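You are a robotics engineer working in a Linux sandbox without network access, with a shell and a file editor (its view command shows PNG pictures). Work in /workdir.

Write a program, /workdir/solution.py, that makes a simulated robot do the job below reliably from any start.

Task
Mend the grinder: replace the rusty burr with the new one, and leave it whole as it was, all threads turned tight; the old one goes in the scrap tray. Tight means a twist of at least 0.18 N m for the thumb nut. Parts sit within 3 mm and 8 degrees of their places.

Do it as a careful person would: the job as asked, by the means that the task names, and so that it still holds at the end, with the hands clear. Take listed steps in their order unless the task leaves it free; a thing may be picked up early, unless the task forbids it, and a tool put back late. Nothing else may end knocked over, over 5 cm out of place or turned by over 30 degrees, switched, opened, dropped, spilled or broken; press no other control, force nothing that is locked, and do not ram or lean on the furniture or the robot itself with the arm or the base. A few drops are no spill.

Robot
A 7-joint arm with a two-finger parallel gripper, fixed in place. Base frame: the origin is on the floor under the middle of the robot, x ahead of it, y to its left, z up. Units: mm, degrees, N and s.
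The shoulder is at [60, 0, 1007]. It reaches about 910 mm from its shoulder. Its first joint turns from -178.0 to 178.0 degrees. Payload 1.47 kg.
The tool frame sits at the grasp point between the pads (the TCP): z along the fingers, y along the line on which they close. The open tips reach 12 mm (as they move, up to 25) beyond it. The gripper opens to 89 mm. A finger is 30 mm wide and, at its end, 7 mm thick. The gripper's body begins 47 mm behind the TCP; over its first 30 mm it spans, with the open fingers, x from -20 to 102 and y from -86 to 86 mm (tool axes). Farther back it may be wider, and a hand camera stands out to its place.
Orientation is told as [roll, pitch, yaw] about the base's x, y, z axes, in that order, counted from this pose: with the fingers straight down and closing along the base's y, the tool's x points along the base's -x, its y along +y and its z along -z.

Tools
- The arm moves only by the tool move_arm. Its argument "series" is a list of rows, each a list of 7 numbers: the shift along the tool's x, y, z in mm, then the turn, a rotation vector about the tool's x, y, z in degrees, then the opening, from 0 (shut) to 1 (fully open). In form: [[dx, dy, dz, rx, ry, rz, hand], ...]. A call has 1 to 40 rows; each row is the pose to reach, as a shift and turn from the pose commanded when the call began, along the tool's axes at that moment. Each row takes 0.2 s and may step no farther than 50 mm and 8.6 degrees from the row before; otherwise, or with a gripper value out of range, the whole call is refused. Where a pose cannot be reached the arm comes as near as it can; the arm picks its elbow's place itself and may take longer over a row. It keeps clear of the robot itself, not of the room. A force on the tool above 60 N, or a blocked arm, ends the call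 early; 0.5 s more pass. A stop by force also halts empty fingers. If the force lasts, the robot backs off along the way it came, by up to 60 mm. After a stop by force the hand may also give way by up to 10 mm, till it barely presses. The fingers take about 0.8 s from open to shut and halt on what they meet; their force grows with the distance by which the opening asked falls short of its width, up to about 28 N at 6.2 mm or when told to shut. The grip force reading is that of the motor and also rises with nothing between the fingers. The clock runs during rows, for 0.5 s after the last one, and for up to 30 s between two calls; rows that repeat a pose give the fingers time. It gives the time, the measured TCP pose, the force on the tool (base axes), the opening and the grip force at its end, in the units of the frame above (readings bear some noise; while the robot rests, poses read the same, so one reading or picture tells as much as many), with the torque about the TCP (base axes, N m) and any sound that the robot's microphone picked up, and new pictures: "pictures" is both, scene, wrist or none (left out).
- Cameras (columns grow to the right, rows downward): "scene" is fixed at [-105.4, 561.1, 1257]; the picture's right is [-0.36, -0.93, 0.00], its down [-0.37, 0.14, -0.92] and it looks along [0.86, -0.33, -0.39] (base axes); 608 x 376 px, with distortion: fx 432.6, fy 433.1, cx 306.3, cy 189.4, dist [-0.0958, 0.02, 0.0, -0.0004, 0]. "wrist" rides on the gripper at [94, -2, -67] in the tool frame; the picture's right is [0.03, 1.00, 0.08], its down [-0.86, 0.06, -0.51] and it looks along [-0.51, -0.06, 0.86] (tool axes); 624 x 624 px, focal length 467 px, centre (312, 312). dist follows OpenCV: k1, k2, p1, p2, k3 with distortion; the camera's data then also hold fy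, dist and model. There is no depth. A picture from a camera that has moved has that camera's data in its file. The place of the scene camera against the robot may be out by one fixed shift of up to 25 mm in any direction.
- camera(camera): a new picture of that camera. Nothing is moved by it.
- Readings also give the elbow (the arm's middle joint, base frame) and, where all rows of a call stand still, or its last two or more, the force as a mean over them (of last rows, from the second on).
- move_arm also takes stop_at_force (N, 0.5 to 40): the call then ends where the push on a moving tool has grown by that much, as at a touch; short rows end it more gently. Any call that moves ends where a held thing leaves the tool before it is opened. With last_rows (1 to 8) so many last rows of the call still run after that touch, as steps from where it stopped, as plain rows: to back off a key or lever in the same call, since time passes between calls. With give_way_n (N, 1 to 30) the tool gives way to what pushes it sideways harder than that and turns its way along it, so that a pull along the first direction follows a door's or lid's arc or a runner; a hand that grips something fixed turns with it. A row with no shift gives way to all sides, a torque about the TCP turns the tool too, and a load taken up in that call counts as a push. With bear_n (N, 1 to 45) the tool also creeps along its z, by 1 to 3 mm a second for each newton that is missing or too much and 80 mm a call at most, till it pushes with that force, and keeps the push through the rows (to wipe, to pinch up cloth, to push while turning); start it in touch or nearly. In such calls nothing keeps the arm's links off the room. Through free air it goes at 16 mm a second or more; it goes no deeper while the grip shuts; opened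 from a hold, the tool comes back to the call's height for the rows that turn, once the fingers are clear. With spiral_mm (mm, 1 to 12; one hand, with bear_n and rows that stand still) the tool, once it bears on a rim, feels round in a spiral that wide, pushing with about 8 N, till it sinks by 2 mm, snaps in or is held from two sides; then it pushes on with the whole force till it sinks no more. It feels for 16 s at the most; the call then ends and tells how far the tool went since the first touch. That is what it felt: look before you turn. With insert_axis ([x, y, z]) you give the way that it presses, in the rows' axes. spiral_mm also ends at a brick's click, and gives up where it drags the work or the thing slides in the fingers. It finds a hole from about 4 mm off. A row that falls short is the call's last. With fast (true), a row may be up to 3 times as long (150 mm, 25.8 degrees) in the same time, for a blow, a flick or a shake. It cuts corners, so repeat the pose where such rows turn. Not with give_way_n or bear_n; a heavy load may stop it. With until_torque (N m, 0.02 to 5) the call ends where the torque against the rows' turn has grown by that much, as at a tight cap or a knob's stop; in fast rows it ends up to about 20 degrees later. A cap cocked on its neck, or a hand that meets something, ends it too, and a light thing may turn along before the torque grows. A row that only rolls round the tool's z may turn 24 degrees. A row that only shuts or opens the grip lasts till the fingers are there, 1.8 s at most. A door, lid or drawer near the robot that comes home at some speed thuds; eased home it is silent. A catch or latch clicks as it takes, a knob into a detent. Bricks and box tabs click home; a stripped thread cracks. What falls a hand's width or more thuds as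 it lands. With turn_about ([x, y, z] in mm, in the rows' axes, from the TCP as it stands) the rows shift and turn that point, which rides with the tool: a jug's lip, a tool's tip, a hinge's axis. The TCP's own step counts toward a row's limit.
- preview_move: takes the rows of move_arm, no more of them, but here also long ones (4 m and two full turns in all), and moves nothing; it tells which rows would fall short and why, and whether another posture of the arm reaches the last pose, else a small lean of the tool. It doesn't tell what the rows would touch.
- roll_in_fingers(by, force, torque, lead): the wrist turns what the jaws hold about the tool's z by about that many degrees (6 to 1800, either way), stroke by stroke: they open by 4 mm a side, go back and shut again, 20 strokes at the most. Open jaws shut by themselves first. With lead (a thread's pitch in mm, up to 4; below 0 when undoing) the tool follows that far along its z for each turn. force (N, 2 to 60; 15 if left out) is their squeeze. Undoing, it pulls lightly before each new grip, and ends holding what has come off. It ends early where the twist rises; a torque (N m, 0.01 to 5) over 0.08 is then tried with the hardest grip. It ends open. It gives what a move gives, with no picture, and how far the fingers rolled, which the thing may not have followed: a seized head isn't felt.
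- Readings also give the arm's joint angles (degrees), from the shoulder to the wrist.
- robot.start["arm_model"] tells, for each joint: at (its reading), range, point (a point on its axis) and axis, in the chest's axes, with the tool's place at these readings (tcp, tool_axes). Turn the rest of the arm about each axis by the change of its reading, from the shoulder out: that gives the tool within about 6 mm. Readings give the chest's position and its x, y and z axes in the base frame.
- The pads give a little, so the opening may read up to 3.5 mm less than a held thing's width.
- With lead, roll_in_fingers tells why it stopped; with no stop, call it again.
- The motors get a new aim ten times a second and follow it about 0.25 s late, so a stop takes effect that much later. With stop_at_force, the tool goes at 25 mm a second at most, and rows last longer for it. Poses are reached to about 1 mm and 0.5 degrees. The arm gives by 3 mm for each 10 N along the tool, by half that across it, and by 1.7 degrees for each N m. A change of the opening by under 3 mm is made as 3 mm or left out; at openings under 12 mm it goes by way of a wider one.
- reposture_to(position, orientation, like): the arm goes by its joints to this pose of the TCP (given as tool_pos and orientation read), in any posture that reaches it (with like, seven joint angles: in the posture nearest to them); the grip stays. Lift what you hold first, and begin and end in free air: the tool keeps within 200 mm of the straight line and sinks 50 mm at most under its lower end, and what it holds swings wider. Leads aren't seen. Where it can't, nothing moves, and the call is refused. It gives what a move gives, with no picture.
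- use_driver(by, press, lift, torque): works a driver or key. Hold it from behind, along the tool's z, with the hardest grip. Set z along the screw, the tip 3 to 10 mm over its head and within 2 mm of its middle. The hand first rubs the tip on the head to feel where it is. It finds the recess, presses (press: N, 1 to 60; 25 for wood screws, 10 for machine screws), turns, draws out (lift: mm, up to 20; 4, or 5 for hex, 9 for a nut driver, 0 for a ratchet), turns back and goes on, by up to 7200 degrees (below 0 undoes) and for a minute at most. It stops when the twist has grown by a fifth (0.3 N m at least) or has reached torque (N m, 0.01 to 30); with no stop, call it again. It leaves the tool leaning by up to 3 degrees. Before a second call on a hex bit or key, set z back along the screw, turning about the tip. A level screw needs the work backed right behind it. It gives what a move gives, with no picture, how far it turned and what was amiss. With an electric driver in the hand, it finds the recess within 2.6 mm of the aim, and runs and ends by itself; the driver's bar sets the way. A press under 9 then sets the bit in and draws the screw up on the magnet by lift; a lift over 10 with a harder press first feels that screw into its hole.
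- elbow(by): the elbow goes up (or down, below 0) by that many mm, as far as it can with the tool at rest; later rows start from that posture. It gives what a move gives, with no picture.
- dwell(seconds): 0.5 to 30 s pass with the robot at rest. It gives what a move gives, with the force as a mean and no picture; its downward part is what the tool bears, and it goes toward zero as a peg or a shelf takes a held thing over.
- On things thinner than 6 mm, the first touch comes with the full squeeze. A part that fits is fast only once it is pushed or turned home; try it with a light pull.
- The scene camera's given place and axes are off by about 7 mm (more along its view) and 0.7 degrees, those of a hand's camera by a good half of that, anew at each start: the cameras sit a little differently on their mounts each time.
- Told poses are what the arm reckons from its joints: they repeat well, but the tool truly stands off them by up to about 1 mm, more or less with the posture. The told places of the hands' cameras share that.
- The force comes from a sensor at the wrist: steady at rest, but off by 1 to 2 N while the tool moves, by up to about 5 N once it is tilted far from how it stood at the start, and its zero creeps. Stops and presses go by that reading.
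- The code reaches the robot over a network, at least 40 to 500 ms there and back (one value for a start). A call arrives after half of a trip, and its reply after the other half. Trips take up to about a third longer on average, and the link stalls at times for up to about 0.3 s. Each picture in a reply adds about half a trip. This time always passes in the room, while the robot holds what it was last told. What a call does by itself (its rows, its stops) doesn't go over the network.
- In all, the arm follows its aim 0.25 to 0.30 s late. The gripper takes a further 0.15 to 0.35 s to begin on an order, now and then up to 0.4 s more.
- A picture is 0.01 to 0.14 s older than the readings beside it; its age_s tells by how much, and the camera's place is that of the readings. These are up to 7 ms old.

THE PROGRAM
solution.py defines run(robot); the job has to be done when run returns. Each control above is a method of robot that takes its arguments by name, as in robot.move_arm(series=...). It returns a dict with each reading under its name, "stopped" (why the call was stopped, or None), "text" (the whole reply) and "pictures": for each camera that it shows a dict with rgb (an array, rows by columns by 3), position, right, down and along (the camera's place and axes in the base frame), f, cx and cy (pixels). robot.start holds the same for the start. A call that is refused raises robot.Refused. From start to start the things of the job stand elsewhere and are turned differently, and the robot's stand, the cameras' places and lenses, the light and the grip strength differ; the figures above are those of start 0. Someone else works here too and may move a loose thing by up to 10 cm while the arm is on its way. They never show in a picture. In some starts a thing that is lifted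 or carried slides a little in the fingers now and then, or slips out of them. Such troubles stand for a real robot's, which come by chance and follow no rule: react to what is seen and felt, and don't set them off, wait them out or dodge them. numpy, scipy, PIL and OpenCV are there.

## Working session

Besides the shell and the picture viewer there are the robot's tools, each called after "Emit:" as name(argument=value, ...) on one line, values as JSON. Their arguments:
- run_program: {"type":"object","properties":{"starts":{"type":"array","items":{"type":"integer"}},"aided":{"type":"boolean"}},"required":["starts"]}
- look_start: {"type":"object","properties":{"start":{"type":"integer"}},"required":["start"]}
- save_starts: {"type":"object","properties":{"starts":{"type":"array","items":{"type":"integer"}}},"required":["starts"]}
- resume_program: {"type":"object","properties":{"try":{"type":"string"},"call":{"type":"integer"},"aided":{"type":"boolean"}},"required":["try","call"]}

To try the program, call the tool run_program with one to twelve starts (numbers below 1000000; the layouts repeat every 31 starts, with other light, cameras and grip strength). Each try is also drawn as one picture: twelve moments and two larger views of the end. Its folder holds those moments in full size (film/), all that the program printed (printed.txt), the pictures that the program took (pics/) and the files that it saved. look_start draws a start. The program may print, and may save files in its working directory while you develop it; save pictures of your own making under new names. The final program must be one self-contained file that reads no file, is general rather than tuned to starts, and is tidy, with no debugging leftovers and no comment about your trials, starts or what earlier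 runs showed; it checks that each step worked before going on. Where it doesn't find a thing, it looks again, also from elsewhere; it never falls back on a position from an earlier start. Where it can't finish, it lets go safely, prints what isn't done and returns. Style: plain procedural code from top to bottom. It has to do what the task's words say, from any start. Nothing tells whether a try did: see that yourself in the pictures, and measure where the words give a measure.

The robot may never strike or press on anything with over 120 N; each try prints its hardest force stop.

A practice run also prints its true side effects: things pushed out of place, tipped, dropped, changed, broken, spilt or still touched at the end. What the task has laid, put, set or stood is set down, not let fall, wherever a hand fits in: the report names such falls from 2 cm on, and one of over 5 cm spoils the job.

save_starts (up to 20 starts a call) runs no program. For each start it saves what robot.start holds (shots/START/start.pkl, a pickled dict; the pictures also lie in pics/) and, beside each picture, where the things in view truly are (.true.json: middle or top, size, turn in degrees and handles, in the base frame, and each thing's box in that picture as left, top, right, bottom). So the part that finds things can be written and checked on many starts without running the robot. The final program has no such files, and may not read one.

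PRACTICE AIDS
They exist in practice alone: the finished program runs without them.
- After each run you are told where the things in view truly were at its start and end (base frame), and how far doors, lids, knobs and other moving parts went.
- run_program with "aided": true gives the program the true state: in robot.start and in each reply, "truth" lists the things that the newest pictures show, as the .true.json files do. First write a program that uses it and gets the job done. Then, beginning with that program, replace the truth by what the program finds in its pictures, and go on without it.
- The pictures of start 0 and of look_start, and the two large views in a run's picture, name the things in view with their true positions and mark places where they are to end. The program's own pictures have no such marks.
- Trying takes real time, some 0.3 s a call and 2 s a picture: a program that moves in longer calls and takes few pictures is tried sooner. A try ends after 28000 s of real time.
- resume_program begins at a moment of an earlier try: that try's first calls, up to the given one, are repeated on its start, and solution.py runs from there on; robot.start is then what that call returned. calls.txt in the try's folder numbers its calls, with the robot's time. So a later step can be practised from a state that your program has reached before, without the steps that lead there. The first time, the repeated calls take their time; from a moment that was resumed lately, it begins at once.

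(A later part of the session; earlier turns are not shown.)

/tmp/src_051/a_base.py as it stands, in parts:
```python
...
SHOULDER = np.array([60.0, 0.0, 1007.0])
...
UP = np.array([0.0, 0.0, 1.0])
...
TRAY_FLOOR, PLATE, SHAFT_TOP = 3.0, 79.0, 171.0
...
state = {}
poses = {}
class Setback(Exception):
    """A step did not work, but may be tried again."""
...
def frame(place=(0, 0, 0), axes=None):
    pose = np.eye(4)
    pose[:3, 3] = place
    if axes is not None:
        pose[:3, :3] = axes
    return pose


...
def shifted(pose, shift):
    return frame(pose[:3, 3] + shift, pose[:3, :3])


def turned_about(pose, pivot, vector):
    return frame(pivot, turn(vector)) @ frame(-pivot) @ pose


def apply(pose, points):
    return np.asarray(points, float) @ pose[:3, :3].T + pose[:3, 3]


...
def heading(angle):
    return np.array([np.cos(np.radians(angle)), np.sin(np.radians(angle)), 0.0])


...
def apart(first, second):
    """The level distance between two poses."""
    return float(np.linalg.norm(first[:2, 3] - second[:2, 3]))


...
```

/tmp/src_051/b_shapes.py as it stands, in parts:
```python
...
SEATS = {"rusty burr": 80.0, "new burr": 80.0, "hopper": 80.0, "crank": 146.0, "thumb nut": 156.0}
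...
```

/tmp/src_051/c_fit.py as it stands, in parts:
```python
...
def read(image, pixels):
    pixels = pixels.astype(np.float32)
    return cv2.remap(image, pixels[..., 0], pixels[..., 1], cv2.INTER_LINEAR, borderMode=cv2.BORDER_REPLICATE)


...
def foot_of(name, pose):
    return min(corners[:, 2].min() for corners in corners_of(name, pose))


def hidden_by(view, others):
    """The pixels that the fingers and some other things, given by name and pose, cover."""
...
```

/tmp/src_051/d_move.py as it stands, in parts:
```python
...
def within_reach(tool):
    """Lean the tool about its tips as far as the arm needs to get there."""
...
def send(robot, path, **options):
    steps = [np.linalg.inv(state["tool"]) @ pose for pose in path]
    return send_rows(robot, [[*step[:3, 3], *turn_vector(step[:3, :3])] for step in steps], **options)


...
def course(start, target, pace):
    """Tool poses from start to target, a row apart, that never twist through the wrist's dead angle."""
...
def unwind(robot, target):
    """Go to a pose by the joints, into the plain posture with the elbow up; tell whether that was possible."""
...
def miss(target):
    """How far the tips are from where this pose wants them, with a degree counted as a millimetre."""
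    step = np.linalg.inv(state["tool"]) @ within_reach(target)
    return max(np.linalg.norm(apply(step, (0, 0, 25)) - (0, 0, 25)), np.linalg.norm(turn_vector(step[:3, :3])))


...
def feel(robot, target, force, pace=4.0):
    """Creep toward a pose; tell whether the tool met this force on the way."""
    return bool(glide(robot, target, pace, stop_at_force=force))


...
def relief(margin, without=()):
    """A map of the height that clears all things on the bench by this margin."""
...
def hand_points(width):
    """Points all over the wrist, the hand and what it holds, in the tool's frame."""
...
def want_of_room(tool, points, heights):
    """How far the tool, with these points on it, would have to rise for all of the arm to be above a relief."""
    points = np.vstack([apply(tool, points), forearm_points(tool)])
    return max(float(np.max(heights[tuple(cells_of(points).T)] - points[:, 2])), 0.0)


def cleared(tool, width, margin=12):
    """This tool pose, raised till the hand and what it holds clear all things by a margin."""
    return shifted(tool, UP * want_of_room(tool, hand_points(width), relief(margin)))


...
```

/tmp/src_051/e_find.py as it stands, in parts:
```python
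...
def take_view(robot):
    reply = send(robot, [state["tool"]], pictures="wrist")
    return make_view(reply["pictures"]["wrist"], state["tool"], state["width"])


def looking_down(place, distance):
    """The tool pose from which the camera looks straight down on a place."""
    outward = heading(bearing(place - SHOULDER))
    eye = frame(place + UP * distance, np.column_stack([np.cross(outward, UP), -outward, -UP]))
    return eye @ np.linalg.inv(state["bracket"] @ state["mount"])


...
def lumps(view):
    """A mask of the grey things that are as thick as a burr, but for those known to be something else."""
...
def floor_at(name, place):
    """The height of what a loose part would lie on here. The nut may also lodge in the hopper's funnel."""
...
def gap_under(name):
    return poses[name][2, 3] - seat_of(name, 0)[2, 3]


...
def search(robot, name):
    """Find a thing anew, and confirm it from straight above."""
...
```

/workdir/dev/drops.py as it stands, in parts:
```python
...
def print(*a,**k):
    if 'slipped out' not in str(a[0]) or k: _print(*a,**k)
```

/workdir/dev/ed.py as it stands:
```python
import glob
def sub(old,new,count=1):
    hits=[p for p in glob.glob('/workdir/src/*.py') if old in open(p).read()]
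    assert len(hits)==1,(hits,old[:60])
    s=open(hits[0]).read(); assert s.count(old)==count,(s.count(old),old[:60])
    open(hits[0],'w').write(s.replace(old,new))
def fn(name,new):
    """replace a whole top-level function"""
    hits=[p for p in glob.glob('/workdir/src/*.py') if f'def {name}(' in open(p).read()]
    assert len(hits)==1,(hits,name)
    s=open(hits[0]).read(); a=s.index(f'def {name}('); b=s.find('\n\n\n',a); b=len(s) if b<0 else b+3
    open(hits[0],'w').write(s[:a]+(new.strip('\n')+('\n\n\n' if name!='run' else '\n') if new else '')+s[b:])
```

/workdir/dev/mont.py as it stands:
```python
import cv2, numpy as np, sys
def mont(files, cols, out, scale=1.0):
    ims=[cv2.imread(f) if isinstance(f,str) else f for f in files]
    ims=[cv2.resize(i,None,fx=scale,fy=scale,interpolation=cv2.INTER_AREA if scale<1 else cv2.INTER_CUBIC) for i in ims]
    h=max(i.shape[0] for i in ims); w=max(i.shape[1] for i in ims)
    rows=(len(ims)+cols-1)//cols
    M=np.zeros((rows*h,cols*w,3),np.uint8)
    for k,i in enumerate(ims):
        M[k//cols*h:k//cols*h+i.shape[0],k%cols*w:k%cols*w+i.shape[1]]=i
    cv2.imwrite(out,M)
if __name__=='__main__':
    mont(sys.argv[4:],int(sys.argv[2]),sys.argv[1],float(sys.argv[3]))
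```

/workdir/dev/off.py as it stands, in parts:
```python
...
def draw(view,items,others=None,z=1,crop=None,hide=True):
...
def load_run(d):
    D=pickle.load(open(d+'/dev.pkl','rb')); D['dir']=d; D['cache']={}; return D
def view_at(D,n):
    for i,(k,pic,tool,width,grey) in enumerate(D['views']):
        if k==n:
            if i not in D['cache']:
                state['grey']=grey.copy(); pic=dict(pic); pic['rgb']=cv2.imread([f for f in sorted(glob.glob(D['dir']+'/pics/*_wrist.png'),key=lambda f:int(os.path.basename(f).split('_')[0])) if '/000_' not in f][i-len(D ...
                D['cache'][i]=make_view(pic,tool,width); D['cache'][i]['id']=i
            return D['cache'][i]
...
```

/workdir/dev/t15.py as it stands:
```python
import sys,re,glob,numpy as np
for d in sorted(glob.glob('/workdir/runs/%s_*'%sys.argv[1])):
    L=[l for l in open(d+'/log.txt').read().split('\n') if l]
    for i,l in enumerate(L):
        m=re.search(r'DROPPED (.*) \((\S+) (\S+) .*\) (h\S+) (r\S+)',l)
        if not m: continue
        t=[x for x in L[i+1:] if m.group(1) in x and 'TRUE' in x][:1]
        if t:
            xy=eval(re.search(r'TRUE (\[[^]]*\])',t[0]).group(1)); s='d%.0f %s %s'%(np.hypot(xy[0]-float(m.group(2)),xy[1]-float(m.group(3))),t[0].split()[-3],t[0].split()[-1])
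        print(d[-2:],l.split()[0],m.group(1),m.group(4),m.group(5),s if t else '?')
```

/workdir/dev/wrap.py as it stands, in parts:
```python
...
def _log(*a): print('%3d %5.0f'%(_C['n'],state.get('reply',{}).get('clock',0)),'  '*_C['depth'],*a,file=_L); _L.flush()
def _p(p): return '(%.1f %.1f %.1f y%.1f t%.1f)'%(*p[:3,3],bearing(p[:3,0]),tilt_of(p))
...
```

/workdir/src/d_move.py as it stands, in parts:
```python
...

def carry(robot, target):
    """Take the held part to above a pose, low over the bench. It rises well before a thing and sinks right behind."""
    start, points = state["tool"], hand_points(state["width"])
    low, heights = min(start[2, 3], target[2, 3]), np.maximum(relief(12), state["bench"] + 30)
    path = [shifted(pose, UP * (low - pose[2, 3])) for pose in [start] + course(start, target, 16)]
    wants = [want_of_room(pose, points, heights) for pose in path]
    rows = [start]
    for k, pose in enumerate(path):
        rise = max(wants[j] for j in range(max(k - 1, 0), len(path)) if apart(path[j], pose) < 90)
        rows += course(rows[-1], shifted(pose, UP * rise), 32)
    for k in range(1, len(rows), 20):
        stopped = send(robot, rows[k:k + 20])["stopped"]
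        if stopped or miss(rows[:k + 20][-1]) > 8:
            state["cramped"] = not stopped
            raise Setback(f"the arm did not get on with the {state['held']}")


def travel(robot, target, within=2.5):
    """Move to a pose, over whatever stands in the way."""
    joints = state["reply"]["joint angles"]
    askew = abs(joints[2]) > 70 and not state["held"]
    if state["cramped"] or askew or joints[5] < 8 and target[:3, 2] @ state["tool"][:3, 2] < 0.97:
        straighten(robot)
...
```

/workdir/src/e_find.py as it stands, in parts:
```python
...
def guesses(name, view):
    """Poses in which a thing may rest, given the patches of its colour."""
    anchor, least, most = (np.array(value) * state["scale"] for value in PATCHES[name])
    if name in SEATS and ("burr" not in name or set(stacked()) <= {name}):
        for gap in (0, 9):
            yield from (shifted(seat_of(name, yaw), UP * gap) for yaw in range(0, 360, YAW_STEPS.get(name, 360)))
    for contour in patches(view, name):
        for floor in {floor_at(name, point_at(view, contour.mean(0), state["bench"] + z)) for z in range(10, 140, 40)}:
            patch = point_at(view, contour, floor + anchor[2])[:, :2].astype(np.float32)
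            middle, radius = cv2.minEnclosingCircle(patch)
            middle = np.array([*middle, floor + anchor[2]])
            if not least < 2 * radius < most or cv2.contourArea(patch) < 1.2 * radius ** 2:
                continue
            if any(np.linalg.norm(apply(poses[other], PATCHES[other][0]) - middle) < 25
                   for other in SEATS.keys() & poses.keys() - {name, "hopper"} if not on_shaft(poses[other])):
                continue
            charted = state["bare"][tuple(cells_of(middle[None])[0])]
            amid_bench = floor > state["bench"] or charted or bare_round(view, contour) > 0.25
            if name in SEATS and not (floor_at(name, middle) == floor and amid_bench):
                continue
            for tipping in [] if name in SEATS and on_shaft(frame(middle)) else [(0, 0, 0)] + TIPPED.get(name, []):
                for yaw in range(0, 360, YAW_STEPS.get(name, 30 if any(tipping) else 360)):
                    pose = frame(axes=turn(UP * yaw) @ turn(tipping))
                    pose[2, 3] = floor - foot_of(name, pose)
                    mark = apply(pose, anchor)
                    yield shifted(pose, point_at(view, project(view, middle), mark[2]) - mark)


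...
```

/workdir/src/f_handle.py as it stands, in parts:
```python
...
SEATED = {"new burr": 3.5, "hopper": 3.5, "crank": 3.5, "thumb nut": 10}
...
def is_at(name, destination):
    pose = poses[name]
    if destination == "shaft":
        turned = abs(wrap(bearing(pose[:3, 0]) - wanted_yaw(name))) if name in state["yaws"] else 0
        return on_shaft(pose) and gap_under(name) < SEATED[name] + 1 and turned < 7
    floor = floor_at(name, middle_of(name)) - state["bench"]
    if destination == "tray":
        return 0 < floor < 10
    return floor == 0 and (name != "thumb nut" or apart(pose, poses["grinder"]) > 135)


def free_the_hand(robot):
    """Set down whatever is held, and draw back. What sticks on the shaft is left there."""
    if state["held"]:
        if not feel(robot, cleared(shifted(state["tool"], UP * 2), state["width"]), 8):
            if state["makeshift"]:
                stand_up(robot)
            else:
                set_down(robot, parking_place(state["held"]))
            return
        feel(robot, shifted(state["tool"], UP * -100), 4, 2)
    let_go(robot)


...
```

View /tmp/m.png

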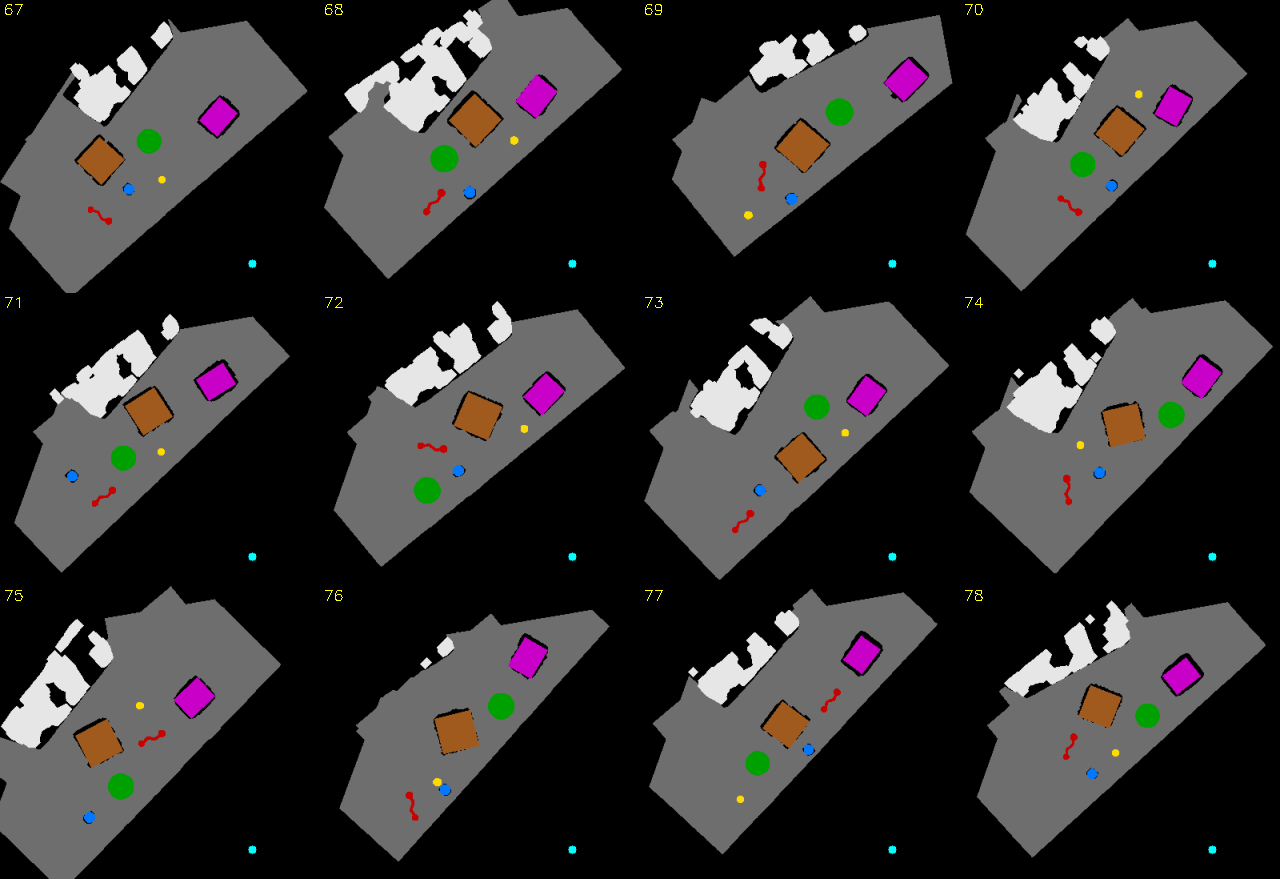

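```bash
cd /workdir && python3 - <<'E'
exec(open('dev/ed.py').read())
fn('carry','''
def carry(robot, target):
    """Take the held part to above a pose, low over the bench.

    It rises well before a thing and sinks right behind it. A burr does the last of its rise over the grinder's plate.
    """
    name, start, points = state["held"], state["tool"], hand_points(state["width"])
    low, heights = min(start[2, 3], target[2, 3]), np.maximum(relief(12), state["bench"] + 30)
    over_plate = state["bench"] + PLATE + 14 - foot_of(name, poses[name]) + start[2, 3] - low
    path = [shifted(pose, UP * (low - pose[2, 3])) for pose in [start] + course(start, target, 12)]
    wants = [want_of_room(pose, points, heights) for pose in path]
    rows = [start]
    for k, pose in enumerate(path):
        ahead = max(wants[j] for j in range(k, len(path)) if apart(path[j], pose) < 90)
        rise = max(*wants[max(k - 1, 0):k + 2], min(ahead, over_plate) if "burr" in name else ahead)
        rows += course(rows[-1], shifted(pose, UP * rise), 32)
    for k in range(1, len(rows), 20):
        stopped = send(robot, rows[k:k + 20])["stopped"]
        if stopped or miss(rows[:k + 20][-1]) > 8:
            state["cramped"] = not stopped
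            raise Setback(f"the arm did not get on with the {name}")
''')
sub('''        if not feel(robot, cleared(shifted(state["tool"], UP * 2), state["width"]), 8):''','''        if not feel(robot, cleared(shifted(state["tool"], UP * 12), state["width"]), 8):''')
sub('''gap_under(name) < SEATED[name] + 1 and turned < 7''','''gap_under(name) < SEATED[name] + 1 and turned < (7 if name == "crank" else 5.5)''')
fn('sweep','''
def on_bench(place):
    """Whether a place is near enough to the grinder to be on the same bench."""
    return "grinder" not in poses or apart(frame(place), poses["grinder"]) < 600


def sweep(robot):
    """Pictures from above of all that the arm can reach, but for the place of the scene camera's stand."""
    stand = frame(robot.start["pictures"]["scene"]["position"])
    for radius, angles in ((550, (10, 40, 70)), (720, (70, 45, 20, -5)), (550, (-20, -50, -80, 95))):
        for place in (SHOULDER + radius * heading(angle) for angle in angles):
            tool = within_reach(looking_down(place, 280))
            if on_bench(place) and apart(tool, stand) > 240 and unwind(robot, tool):
                yield take_view(robot)
''')
sub('''            if name in SEATS and not (floor_at(name, middle) == floor and amid_bench):
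''','''            if not on_bench(middle) or name in SEATS and not (floor_at(name, middle) == floor and amid_bench):
''')
E
cat > /tmp/t.py <<'E'
import glob,re,numpy as np
R=[]
for f in sorted(glob.glob('/workdir/runs/0[2-5]*/log.txt')):
    s=open(f).read()
    g=re.search(r"calibrate True.*'grinder': '\(([-\d.]+) ([-\d.]+)",s); b=re.search(r"spot new burr True \(([-\d.]+) ([-\d.]+)",s); t=re.search(r"spot tray True \(([-\d.]+) ([-\d.]+)",s)
    if g and b and t:
        g,b,t=[np.array(x.groups(),float) for x in (g,b,t)]; R.append((np.linalg.norm(g-b),np.linalg.norm(g-t)))
R=np.array(R); print(len(R),R.min(0),R.max(0))
E
python3 /tmp/t.py; python3 dev/t15.py 050 | sort -k3,4
```

```text
84 [125.98114938 168.5906581 ] [376.13904344 533.44920096]
64 357 crank h12 r400 d35 z731.0 t0
64 130 crank h163 r298 d86 z728.0 t83
66 332 crank h173 r39 d330 z-6.0 t87
57 487 crank h175 r41 d129 z745.0 t83
56 150 crank h186 r40 d195 z744.0 t87
57 508 crank h212 r203 d59 z744.0 t87
66 284 crank h34 r276 d20 z735.0 t83
59 418 crank h42 r438 d46 z744.0 t83
65 135 crank h46 r322 d7 z731.0 t0
59 482 crank h57 r256 d6 z743.0 t87
59 134 crank h90 r391 d62 z744.0 t83
57 533 crank h92 r250 d65 z744.0 t87
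64 259 hopper h100 r148 d108 z704.0 t68
63 281 hopper h14 r223 d3 z745.0 t0
57 399 hopper h159 r170 d49 z719.0 t68
65 259 hopper h17 r249 d11 z731.0 t0
65 281 hopper h173 r76 d135 z694.0 t100
59 338 hopper h176 r89 d67 z719.0 t68
61 150 hopper h180 r76 d74 z711.0 t68
62 179 hopper h183 r16 d4 z826.0 t40
60 160 hopper h184 r212 d91 z716.0 t94
65 159 hopper h31 r481 d70 z711.0 t68
63 174 hopper h51 r222 d75 z723.0 t68
55 225 new burr h135 r166 d12 z730.0 t114
55 410 new burr h45 r222 d0 z743.0 t0
55 435 new burr h175 r103 ?
64 208 new burr h13 r279 d3 z731.0 t0
58 188 rusty burr h161 r314 d21 z735.0 t180
58 262 rusty burr h142 r453 d310 z-18.0 t114
61 176 rusty burr h154 r225 d332 z-4.0 t0
56 123 thumb nut h188 r28 d7 z862.0 t55
58 116 thumb nut h180 r188 d200 z730.0 t90
61 100 thumb nut h179 r124 d228 z731.0 t90
62 116 thumb nut h40 r207 d66 z737.0 t90
63 127 thumb nut h189 r167 d217 z740.0 t90
66 97 thumb nut h180 r154 d50 z733.0 t90
```

```bash
cd /workdir && sed -i 's/apart(frame(place), poses\["grinder"\]) < 600/apart(frame(place), poses["grinder"]) < 700/' src/e_find.py && cat > dev/drops.py <<'E'

# ---- staged drops
_carry=carry; _send=send; _R={'rng':None,'left':3}
_ODDS=globals().get('_ODDS',lambda name,d:d/900)
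def carry(robot,target):
    global send
    if _R['rng'] is None: _R['rng']=np.random.default_rng(int(abs(np.sum(robot.start['pictures']['scene']['position']))*1000))
    r=_R['rng']; name=state['held']; rows=[]; tool=state['tool']
    def send(robot,path,**k): rows.extend(path); state['tool']=path[-1]; return {'stopped':None}
    try: _carry(robot,target)
    finally: send=_send; state['tool']=tool
    ds=np.linalg.norm(np.diff([p[:3,3] for p in [tool]+rows],axis=0),axis=1)
    if not (_R['left'] and not state['makeshift'] and r.random()<_ODDS(name,ds.sum())): return _carry(robot,target)
    _R['left']-=1; i=r.choice(len(rows),p=ds/ds.sum()); p=rows[i]; rows=rows[:i+1]+[turned_about(p,apply(p,(0,0,22)),np.clip(r.normal(0,3,3),-4.5,4.5))]
    for k in range(0,len(rows),20): send(robot,rows[k:k+20])
    state['held']=None; _log('DROPPED',name,_p(poses[name]),'h%.0f'%(foot_of(name,poses[name])-state['bench']),'r%.0f'%apart(poses[name],poses['grinder']))
    state['opening']=state['width']+8; send(robot,[state['tool']]*3); state['opening']=0.
    print('drop',name)
    raise Setback(f"the {name} was let fall")
_print=print
def print(*a,**k):
    if 'was let fall' not in str(a[0]) or k: _print(*a,**k)
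E
echo "
_ODDS=lambda name,d:{'new burr':0.9,'rusty burr':0.3}.get(name,0)" > dev/oddsb.py; dev/build.sh dev/oddsb.py dev/drops.py
```

```text
1589 solution.py
```

Emit:
run_program(starts=[77,79,80,81,82,83,84,85], aided=true)

```text
start 77: the program ran to its end; ended at 816 s after 445 calls; force stops 0; side effects: none; picture: runs/052_start77/film.png
truly, at the start (base frame, mm): coffee grinder middle [526.0, 397.0, 820.0], turned -38.0 degrees; new burr middle [433.0, 315.0, 753.0], turned -179.0 degrees; hopper middle [528.0, 400.0, 845.0], turned -38.0 degrees; crank middle [561.0, 375.0, 896.0], turned -38.0 degrees; thumb nut middle [528.0, 400.0, 897.0], turned -38.0 degrees; rusty burr middle [528.0, 400.0, 827.0], turned -38.0 degrees; mill scrap top [787.0, 116.0, 744.0], turned -36.0 degrees
truly, at the end (base frame, mm): coffee grinder middle [525.0, 396.0, 820.0], turned -38.0 degrees; new burr middle [528.0, 399.0, 827.0], turned -178.0 degrees; hopper middle [528.0, 400.0, 845.0], turned -38.0 degrees; crank middle [558.0, 371.0, 895.0], turned -43.0 degrees; thumb nut middle [527.0, 399.0, 897.0], turned -33.0 degrees; rusty burr middle [788.0, 116.0, 756.0], turned -69.0 degrees; mill scrap top [787.0, 116.0, 744.0], turned -36.0 degrees; leaflet middle [807.0, 557.0, 867.0], turned -42.0 degrees
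Trying again: the fingers missed the crank.
The thumb nut is tightened to 0.31 N m.
The grinder is mended.

start 79: the program ran to its end; ended at 1311 s after 604 calls; force stops 0; side effects: none; picture: runs/052_start79/film.png
truly, at the start (base frame, mm): coffee grinder middle [518.0, 350.0, 811.0], turned -47.0 degrees; new burr middle [250.0, 440.0, 744.0], turned 142.0 degrees; hopper middle [521.0, 352.0, 836.0], turned -47.0 degrees; crank middle [550.0, 321.0, 884.0], turned -47.0 degrees; thumb nut middle [521.0, 352.0, 889.0], turned 133.0 degrees; rusty burr middle [521.0, 352.0, 818.0], turned -47.0 degrees; mill scrap top [623.0, 134.0, 735.0], turned -41.0 degrees; scrap tray middle [623.0, 134.0, 743.0], turned -41.0 degrees
truly, at the end (base frame, mm): coffee grinder middle [519.0, 349.0, 811.0], turned -47.0 degrees; new burr middle [522.0, 351.0, 818.0], turned 27.0 degrees; hopper middle [522.0, 351.0, 836.0], turned -47.0 degrees; crank middle [548.0, 319.0, 886.0], turned -51.0 degrees; thumb nut middle [522.0, 351.0, 887.0], turned 31.0 degrees; rusty burr middle [623.0, 133.0, 747.0], turned -72.0 degrees; mill scrap top [623.0, 134.0, 735.0], turned -41.0 degrees; leaflet middle [697.0, 562.0, 854.0], turned -50.0 degrees; scrap tray middle [623.0, 134.0, 743.0], turned -41.0 degrees
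drop new burr
drop new burr
Trying again: the fingers met something above the new burr.
Trying again: the fingers met something above the new burr.
Trying again: the fingers met something above the new burr.
Trying again: the fingers met something above the new burr.
drop new burr
The thumb nut is tightened to 0.30 N m.
The grinder is mended.

start 80: the program ran to its end; ended at 1060 s after 474 calls; force stops 0; side effects: none; picture: runs/052_start80/film.png
truly, at the start (base frame, mm): coffee grinder middle [433.0, 417.0, 834.0], turned -1.0 degrees; new burr middle [219.0, 449.0, 760.0], turned -92.0 degrees; hopper middle [433.0, 421.0, 862.0], turned -1.0 degrees; crank middle [480.0, 421.0, 915.0], turned -1.0 degrees; thumb nut middle [433.0, 421.0, 920.0], turned -160.0 degrees; mill scrap top [612.0, 170.0, 751.0], turned -33.0 degrees
truly, at the end (base frame, mm): coffee grinder middle [433.0, 417.0, 834.0], turned -1.0 degrees; new burr middle [433.0, 421.0, 842.0], turned 55.0 degrees; hopper middle [434.0, 421.0, 862.0], turned -1.0 degrees; crank middle [479.0, 418.0, 917.0], turned -4.0 degrees; thumb nut middle [433.0, 421.0, 919.0], turned -80.0 degrees; rusty burr middle [602.0, 190.0, 764.0], turned -28.0 degrees; mill scrap top [612.0, 170.0, 751.0], turned -33.0 degrees; leaflet middle [729.0, 556.0, 876.0], turned -41.0 degrees
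drop rusty burr
drop new burr
drop new burr
The thumb nut is tightened to 0.30 N m.
The grinder is mended.

start 81: the program ran to its end; ended at 637 s after 317 calls; force stops 0; side effects: none; picture: runs/052_start81/film.png
truly, at the start (base frame, mm): coffee grinder middle [472.0, 396.0, 828.0], turned -40.0 degrees; new burr middle [321.0, 427.0, 758.0], turned -35.0 degrees; hopper middle [475.0, 399.0, 855.0], turned -40.0 degrees; crank middle [509.0, 371.0, 905.0], turned -40.0 degrees; thumb nut middle [475.0, 399.0, 909.0], turned -3.0 degrees; rusty burr middle [475.0, 399.0, 836.0], turned -40.0 degrees; mill scrap top [672.0, 83.0, 749.0], turned -43.0 degrees
truly, at the end (base frame, mm): coffee grinder middle [472.0, 396.0, 828.0], turned -40.0 degrees; new burr middle [430.0, 419.0, 836.0], turned -76.0 degrees; hopper middle [569.0, 238.0, 777.0], turned -44.0 degrees; crank middle [294.0, 559.0, 766.0], turned -38.0 degrees; thumb nut middle [657.0, 327.0, 758.0], turned 96.0 degrees; rusty burr middle [673.0, 83.0, 762.0], turned -171.0 degrees; mill scrap top [672.0, 83.0, 749.0], turned -43.0 degrees
drop rusty burr
drop new burr
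drop new burr
Giving up: the new burr is nowhere to be seen.
Not done: new burr to the shaft, hopper to the shaft, crank to the shaft, thumb nut to the shaft, tighten the thumb nut, last look.

start 82: the program ran to its end; ended at 488 s after 263 calls; force stops 0; side effects: none; picture: runs/052_start82/film.png
truly, at the start (base frame, mm): coffee grinder middle [615.0, 209.0, 816.0], turned 5.0 degrees; new burr middle [420.0, 470.0, 750.0], turned 130.0 degrees; hopper middle [615.0, 213.0, 842.0], turned 5.0 degrees; crank middle [656.0, 216.0, 891.0], turned 5.0 degrees; thumb nut middle [615.0, 213.0, 893.0], turned 128.0 degrees; rusty burr middle [615.0, 213.0, 824.0], turned 5.0 degrees; mill scrap top [775.0, -2.0, 742.0], turned -49.0 degrees
truly, at the end (base frame, mm): coffee grinder middle [615.0, 209.0, 816.0], turned 5.0 degrees; new burr middle [545.0, 335.0, 751.0], turned -44.0 degrees; hopper middle [521.0, 383.0, 768.0], turned 8.0 degrees; crank middle [292.0, 511.0, 757.0], turned 6.0 degrees; thumb nut middle [461.0, 265.0, 749.0], turned 10.0 degrees; rusty burr middle [775.0, -2.0, 754.0], turned -17.0 degrees; mill scrap top [775.0, -2.0, 742.0], turned -49.0 degrees
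drop new burr
Giving up: the new burr is nowhere to be seen.
Not done: new burr to the shaft, hopper to the shaft, crank to the shaft, thumb nut to the shaft, tighten the thumb nut, last look.

start 83: the program ran to its end; ended at 1042 s after 549 calls; force stops 0; side effects: none; picture: runs/052_start83/film.png
truly, at the start (base frame, mm): coffee grinder middle [489.0, 451.0, 824.0], turned -6.0 degrees; new burr middle [307.0, 623.0, 753.0], turned 73.0 degrees; hopper middle [490.0, 455.0, 851.0], turned -6.0 degrees; crank middle [533.0, 450.0, 904.0], turned -6.0 degrees; thumb nut middle [490.0, 455.0, 905.0], turned -6.0 degrees; rusty burr middle [490.0, 455.0, 832.0], turned -6.0 degrees; mill scrap top [729.0, 228.0, 744.0], turned -24.0 degrees
truly, at the end (base frame, mm): coffee grinder middle [490.0, 451.0, 824.0], turned -7.0 degrees; new burr middle [491.0, 456.0, 832.0], turned 132.0 degrees; hopper middle [491.0, 456.0, 851.0], turned -7.0 degrees; crank middle [533.0, 447.0, 904.0], turned -11.0 degrees; thumb nut middle [491.0, 455.0, 905.0], turned 49.0 degrees; rusty burr middle [729.0, 228.0, 757.0], turned -35.0 degrees; mill scrap top [729.0, 228.0, 744.0], turned -24.0 degrees; leaflet middle [681.0, 713.0, 879.0], turned -41.0 degrees
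drop new burr
The thumb nut is tightened to 0.35 N m.
The grinder is mended.

start 84: the program ran to its end; ended at 1532 s after 813 calls; force stops 0; side effects: none; picture: runs/052_start84/film.png
truly, at the start (base frame, mm): coffee grinder middle [363.0, 513.0, 823.0], turned -37.0 degrees; new burr middle [404.0, 317.0, 747.0], turned -2.0 degrees; hopper middle [366.0, 516.0, 852.0], turned -37.0 degrees; crank middle [403.0, 488.0, 909.0], turned -37.0 degrees; thumb nut middle [366.0, 516.0, 910.0], turned -37.0 degrees; rusty burr middle [366.0, 516.0, 831.0], turned -37.0 degrees; mill scrap top [629.0, 122.0, 738.0], turned -32.0 degrees
truly, at the end (base frame, mm): coffee grinder middle [363.0, 512.0, 823.0], turned -37.0 degrees; new burr middle [365.0, 515.0, 831.0], turned -116.0 degrees; hopper middle [366.0, 516.0, 852.0], turned -37.0 degrees; crank middle [403.0, 488.0, 909.0], turned -37.0 degrees; thumb nut middle [365.0, 516.0, 910.0], turned 126.0 degrees; rusty burr middle [629.0, 122.0, 751.0], turned -31.0 degrees; mill scrap top [629.0, 122.0, 738.0], turned -32.0 degrees
drop new burr
Trying again: the new burr slipped out of the fingers.
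drop new burr
Trying again: the crank slipped out of the fingers.
Trying again: the crank slipped out of the fingers.
Trying again: the thumb nut slipped out of the fingers.
Taking the crank off first: the hand has no room at the thumb nut.
Trying again: the thumb nut slipped out of the fingers.
The thumb nut is tightened to 0.36 N m.
The grinder is mended.

start 85: the program ran to its end; ended at 1013 s after 533 calls; force stops 0; side effects: none; picture: runs/052_start85/film.png
truly, at the start (base frame, mm): coffee grinder middle [609.0, 333.0, 818.0], turned -113.0 degrees; new burr middle [364.0, 436.0, 744.0], turned -65.0 degrees; hopper middle [613.0, 331.0, 846.0], turned -113.0 degrees; crank middle [595.0, 289.0, 901.0], turned -113.0 degrees; thumb nut middle [613.0, 331.0, 903.0], turned 20.0 degrees; rusty burr middle [613.0, 331.0, 826.0], turned -113.0 degrees; mill scrap top [769.0, 55.0, 735.0], turned -54.0 degrees
truly, at the end (base frame, mm): coffee grinder middle [610.0, 333.0, 818.0], turned -113.0 degrees; new burr middle [614.0, 331.0, 826.0], turned -89.0 degrees; hopper middle [613.0, 331.0, 846.0], turned -115.0 degrees; crank middle [595.0, 290.0, 901.0], turned -114.0 degrees; thumb nut middle [613.0, 331.0, 903.0], turned 87.0 degrees; rusty burr middle [770.0, 54.0, 748.0], turned 116.0 degrees; mill scrap top [769.0, 55.0, 735.0], turned -54.0 degrees
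drop rusty burr
drop rusty burr
drop rusty burr
The thumb nut is tightened to 0.30 N m.
The grinder is mended.
```

```bash
cd /workdir && python3 dev/t15.py 052; for s in 81 82; do tac runs/052_start$s/log.txt | awk '{print} /DROPPED/{exit}' | tac | head -9 | cut -c1-140; done; grep -n -B12 -A3 "met something" runs/052_start79/log.txt | head -5; awk '/DROPPED/{n++} n==2' runs/052_start79/log.txt | grep -v "> " | cut -c1-170 | head -40
```

```text
79 181 new burr h50 r215 d2 z732.0 t0
79 205 new burr h91 r103 d6 z719.0 t114
79 354 new burr h92 r58 d225 z725.0 t114
80 174 rusty burr h36 r285 d4 z751.0 t0
80 205 new burr h159 r63 d153 z747.0 t0
80 229 new burr h186 r1 d1 z829.0 t0
81 166 rusty burr h47 r281 d5 z746.0 t0
81 259 new burr h48 r155 d7 z746.0 t0
81 282 new burr h176 r40 d15 z823.0 t0
82 220 new burr h106 r114 d33 z732.0 t114
83 229 new burr h134 r77 d32 z728.0 t114
84 232 new burr h50 r201 d2 z734.0 t0
84 304 new burr h26 r163 d2 z734.0 t0
85 190 rusty burr h91 r147 d44 z731.0 t0
85 217 rusty burr h45 r163 d32 z731.0 t0
85 246 rusty burr h36 r236 d7 z731.0 t0
282   578      DROPPED new burr (434.2 404.8 922.2 y24.5 t0.6) h176 r40
283   579      SETBACK the new burr was let fall
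283   579    > free_the_hand
285   582    > search new burr
287   586      spot new burr False  TRUE [430.0, 419.0] z823.0 y-76.0 t0
289   589      spot new burr False  TRUE [430.0, 419.0] z823.0 y-76.0 t0
291   592      spot new burr False  TRUE [430.0, 419.0] z823.0 y-76.0 t0
293   596      spot new burr False  TRUE [430.0, 419.0] z823.0 y-76.0 t0
295   600      spot new burr False  TRUE [430.0, 419.0] z823.0 y-76.0 t0
220   420      DROPPED new burr (545.2 302.3 845.8 y0.8 t1.3) h106 r114
221   421      SETBACK the new burr was let fall
221   421    > free_the_hand
223   424    > search new burr
225   429      spot new burr False  TRUE [545.0, 335.0] z732.0 y-44.0 t114
227   431      spot new burr False  TRUE [545.0, 335.0] z732.0 y-44.0 t114
229   434      spot new burr True (550.5 342.3 757.9 y48.2 t112.2) TRUE [545.0, 335.0] z732.0 y-44.0 t114
231   437      spot new burr False  TRUE [545.0, 335.0] z732.0 y-44.0 t114
233   440      spot new burr True (552.0 342.1 758.3 y45.9 t114.1) TRUE [545.0, 335.0] z732.0 y-44.0 t114
205   471      DROPPED new burr (423.1 384.1 826.3 y-50.5 t4.5) h91 r103
206   473      SETBACK the new burr was let fall
210   481      spot new burr True (423.2 375.6 753.5 y-20.2 t115.5) TRUE [417.0, 382.0] z719.0 y162.0 t114
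212   484      spot new burr True (411.3 372.5 752.7 y-125.6 t112.7) TRUE [417.0, 382.0] z719.0 y162.0 t114
214   488    track new burr True q0.83 (410.4 372.9 752.7 y-126.3 t112.5) TRUE [417.0, 382.0] z719.0 y162.0 t114
219   499    check_lie new burr (410.6 372.8 752.7 y-121.1 t112.0) top 56 up 0.46 tipped 0.87 TRUE [417.0, 382.0] z719.0 y162.0 t114
225   510    feel True tool-target [ 0.3 -0.4 48.9] F [-0.1, -1.3, 0.7]
229   518      spot new burr True (411.2 373.0 753.6 y-125.7 t116.1) TRUE [417.0, 382.0] z719.0 y162.0 t114
231   521      spot new burr True (411.6 372.3 753.0 y-118.6 t114.1) TRUE [417.0, 382.0] z719.0 y162.0 t114
233   524    track new burr True q0.89 (410.9 372.3 752.7 y-115.6 t112.6) TRUE [417.0, 382.0] z719.0 y162.0 t114
238   535    check_lie new burr (410.9 372.6 753.1 y-113.6 t114.3) top 55 up 0.42 tipped 0.84 TRUE [417.0, 382.0] z719.0 y162.0 t114
245   547    feel True tool-target [ 0.5  0.  48.8] F [0.0, -1.8, 0.4]
249   554      spot new burr True (411.2 373.2 752.7 y-122.9 t111.7) TRUE [417.0, 382.0] z719.0 y162.0 t114
251   557      spot new burr True (428.1 374.7 752.5 y-40.5 t107.6) TRUE [417.0, 382.0] z719.0 y162.0 t114
253   561    track new burr True q0.50 (427.7 374.1 752.4 y-40.1 t105.1) TRUE [417.0, 382.0] z719.0 y162.0 t114
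258   571    check_lie new burr (410.7 372.9 752.7 y-126.4 t113.0) top 54 up 0.42 tipped 0.82 TRUE [417.0, 382.0] z719.0 y162.0 t114
263   581    feel True tool-target [ 0.3 -0.4 49. ] F [0.3, -1.8, 0.1]
267   588      spot new burr True (411.4 372.8 753.0 y-125.4 t113.9) TRUE [417.0, 382.0] z719.0 y162.0 t114
269   591      spot new burr True (410.7 372.7 752.7 y-126.8 t111.7) TRUE [417.0, 382.0] z719.0 y162.0 t114
271   595    track new burr True q0.86 (410.6 372.5 752.7 y-123.5 t112.6) TRUE [417.0, 382.0] z719.0 y162.0 t114
276   605    check_lie new burr (410.5 372.6 752.7 y-126.8 t112.0) top 55 up 0.45 tipped 0.82 TRUE [417.0, 382.0] z719.0 y162.0 t114
281   614    feel True tool-target [ 0.3 -0.7 48.8] F [0.4, -1.6, 0.4]
285   621      spot new burr True (421.7 378.7 733.9 y7.0 t0.0) TRUE [417.0, 382.0] z719.0 y162.0 t114
287   625      spot new burr True (422.9 376.2 754.2 y-12.6 t118.0) TRUE [417.0, 382.0] z719.0 y162.0 t114
289   628    track new burr True q0.66 (422.4 377.0 755.2 y-10.3 t121.7) TRUE [417.0, 382.0] z719.0 y162.0 t114
294   640    check_lie new burr (422.3 376.7 754.8 y-15.4 t120.1) top 169 up 0.00 tipped 0.52 TRUE [417.0, 382.0] z719.0 y162.0 t114
300   654    feel False tool-target [ 0.   0.1 -0.2] F [0.7, -1.4, 0.0]
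301   656    feel False tool-target [ 0.4 -0.5 -0.2] F [0.6, -1.8, -0.2]
302   658    grasp new burr w 27.2 q0.52 hold [-8.3 -0.9 17.9] [ 137.    -1.4 -115.1] TRUE [419.0, 378.0] z721.0 y173.0 t111
303   660    feel False tool-target [-0.9 -1.1 -2.3] F [0.7, -1.8, -1.3]
308   679      feel True tool-target [ 0.3 -0.3 22.3] F [0.7, -1.7, 0.3]
314   691      spot new burr True (673.5 283.4 752.7 y-158.8 t112.1) TRUE [683.0, 288.0] z719.0 y94.0 t114
316   695      spot new burr True (672.9 283.6 752.7 y-158.5 t112.5) TRUE [683.0, 288.0] z719.0 y94.0 t114
318   698    track new burr True q0.91 (672.4 283.8 752.7 y-158.5 t112.7) TRUE [683.0, 288.0] z719.0 y94.0 t114
321   703    check_lie new burr (672.6 284.3 753.4 y-164.2 t115.2) top 18 up 0.54 tipped 0.80 TRUE [683.0, 288.0] z719.0 y94.0 t114
324   710    feel False tool-target [-0.  -0.  -0.5] F [0.5, -1.6, -0.2]
325   712    feel False tool-target [ 0.3 -0.1  0.5] F [0.7, -1.5, -0.3]
326   714    grasp new burr w 34.3 q0.52 hold [-8.2 -0.1 15.4] [151.8  -0.3 -96.1] TRUE [684.0, 288.0] z719.0 y94.0 t114
327   716    feel False tool-target [-0.2 -0.1 -0.5] F [0.5, -1.6, -0.7]
331   732      feel True tool-target [ 0.1  0.4 17.9] F [0.7, -2.0, 1.0]
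```

```bash
cd /workdir && cat > /tmp/t.py <<'E'
exec(open('/workdir/dev/off.py').read())
ims=[]
for s,ns in ((81,(287,289)),(82,(225,231))):
    D=load_run('/workdir/runs/052_start%d'%s)
    n,_,blob=D['snaps'][4]; st,ps=pickle.loads(blob); state.update(st); poses.clear(); poses.update(ps)
    for n in ns:
        v=view_at(D,n); im=draw(v,{},hide=False); ims.append(im[120:500,122:502].copy())
        im[v['grey']]=im[v['grey']]//2+np.uint8([100,0,0]); im[lumps(v)]=(0,0,255); k=hidden_by(v,{name: pose for name, pose in poses.items() if name != "new burr"})>0; im[k]=im[k]//2+np.uint8([0,60,60]); ims.append(im[120:500,122:502])
mont(ims,4,'/tmp/m.png')
E
python3 /tmp/t.py
```

```text
(no output)
```

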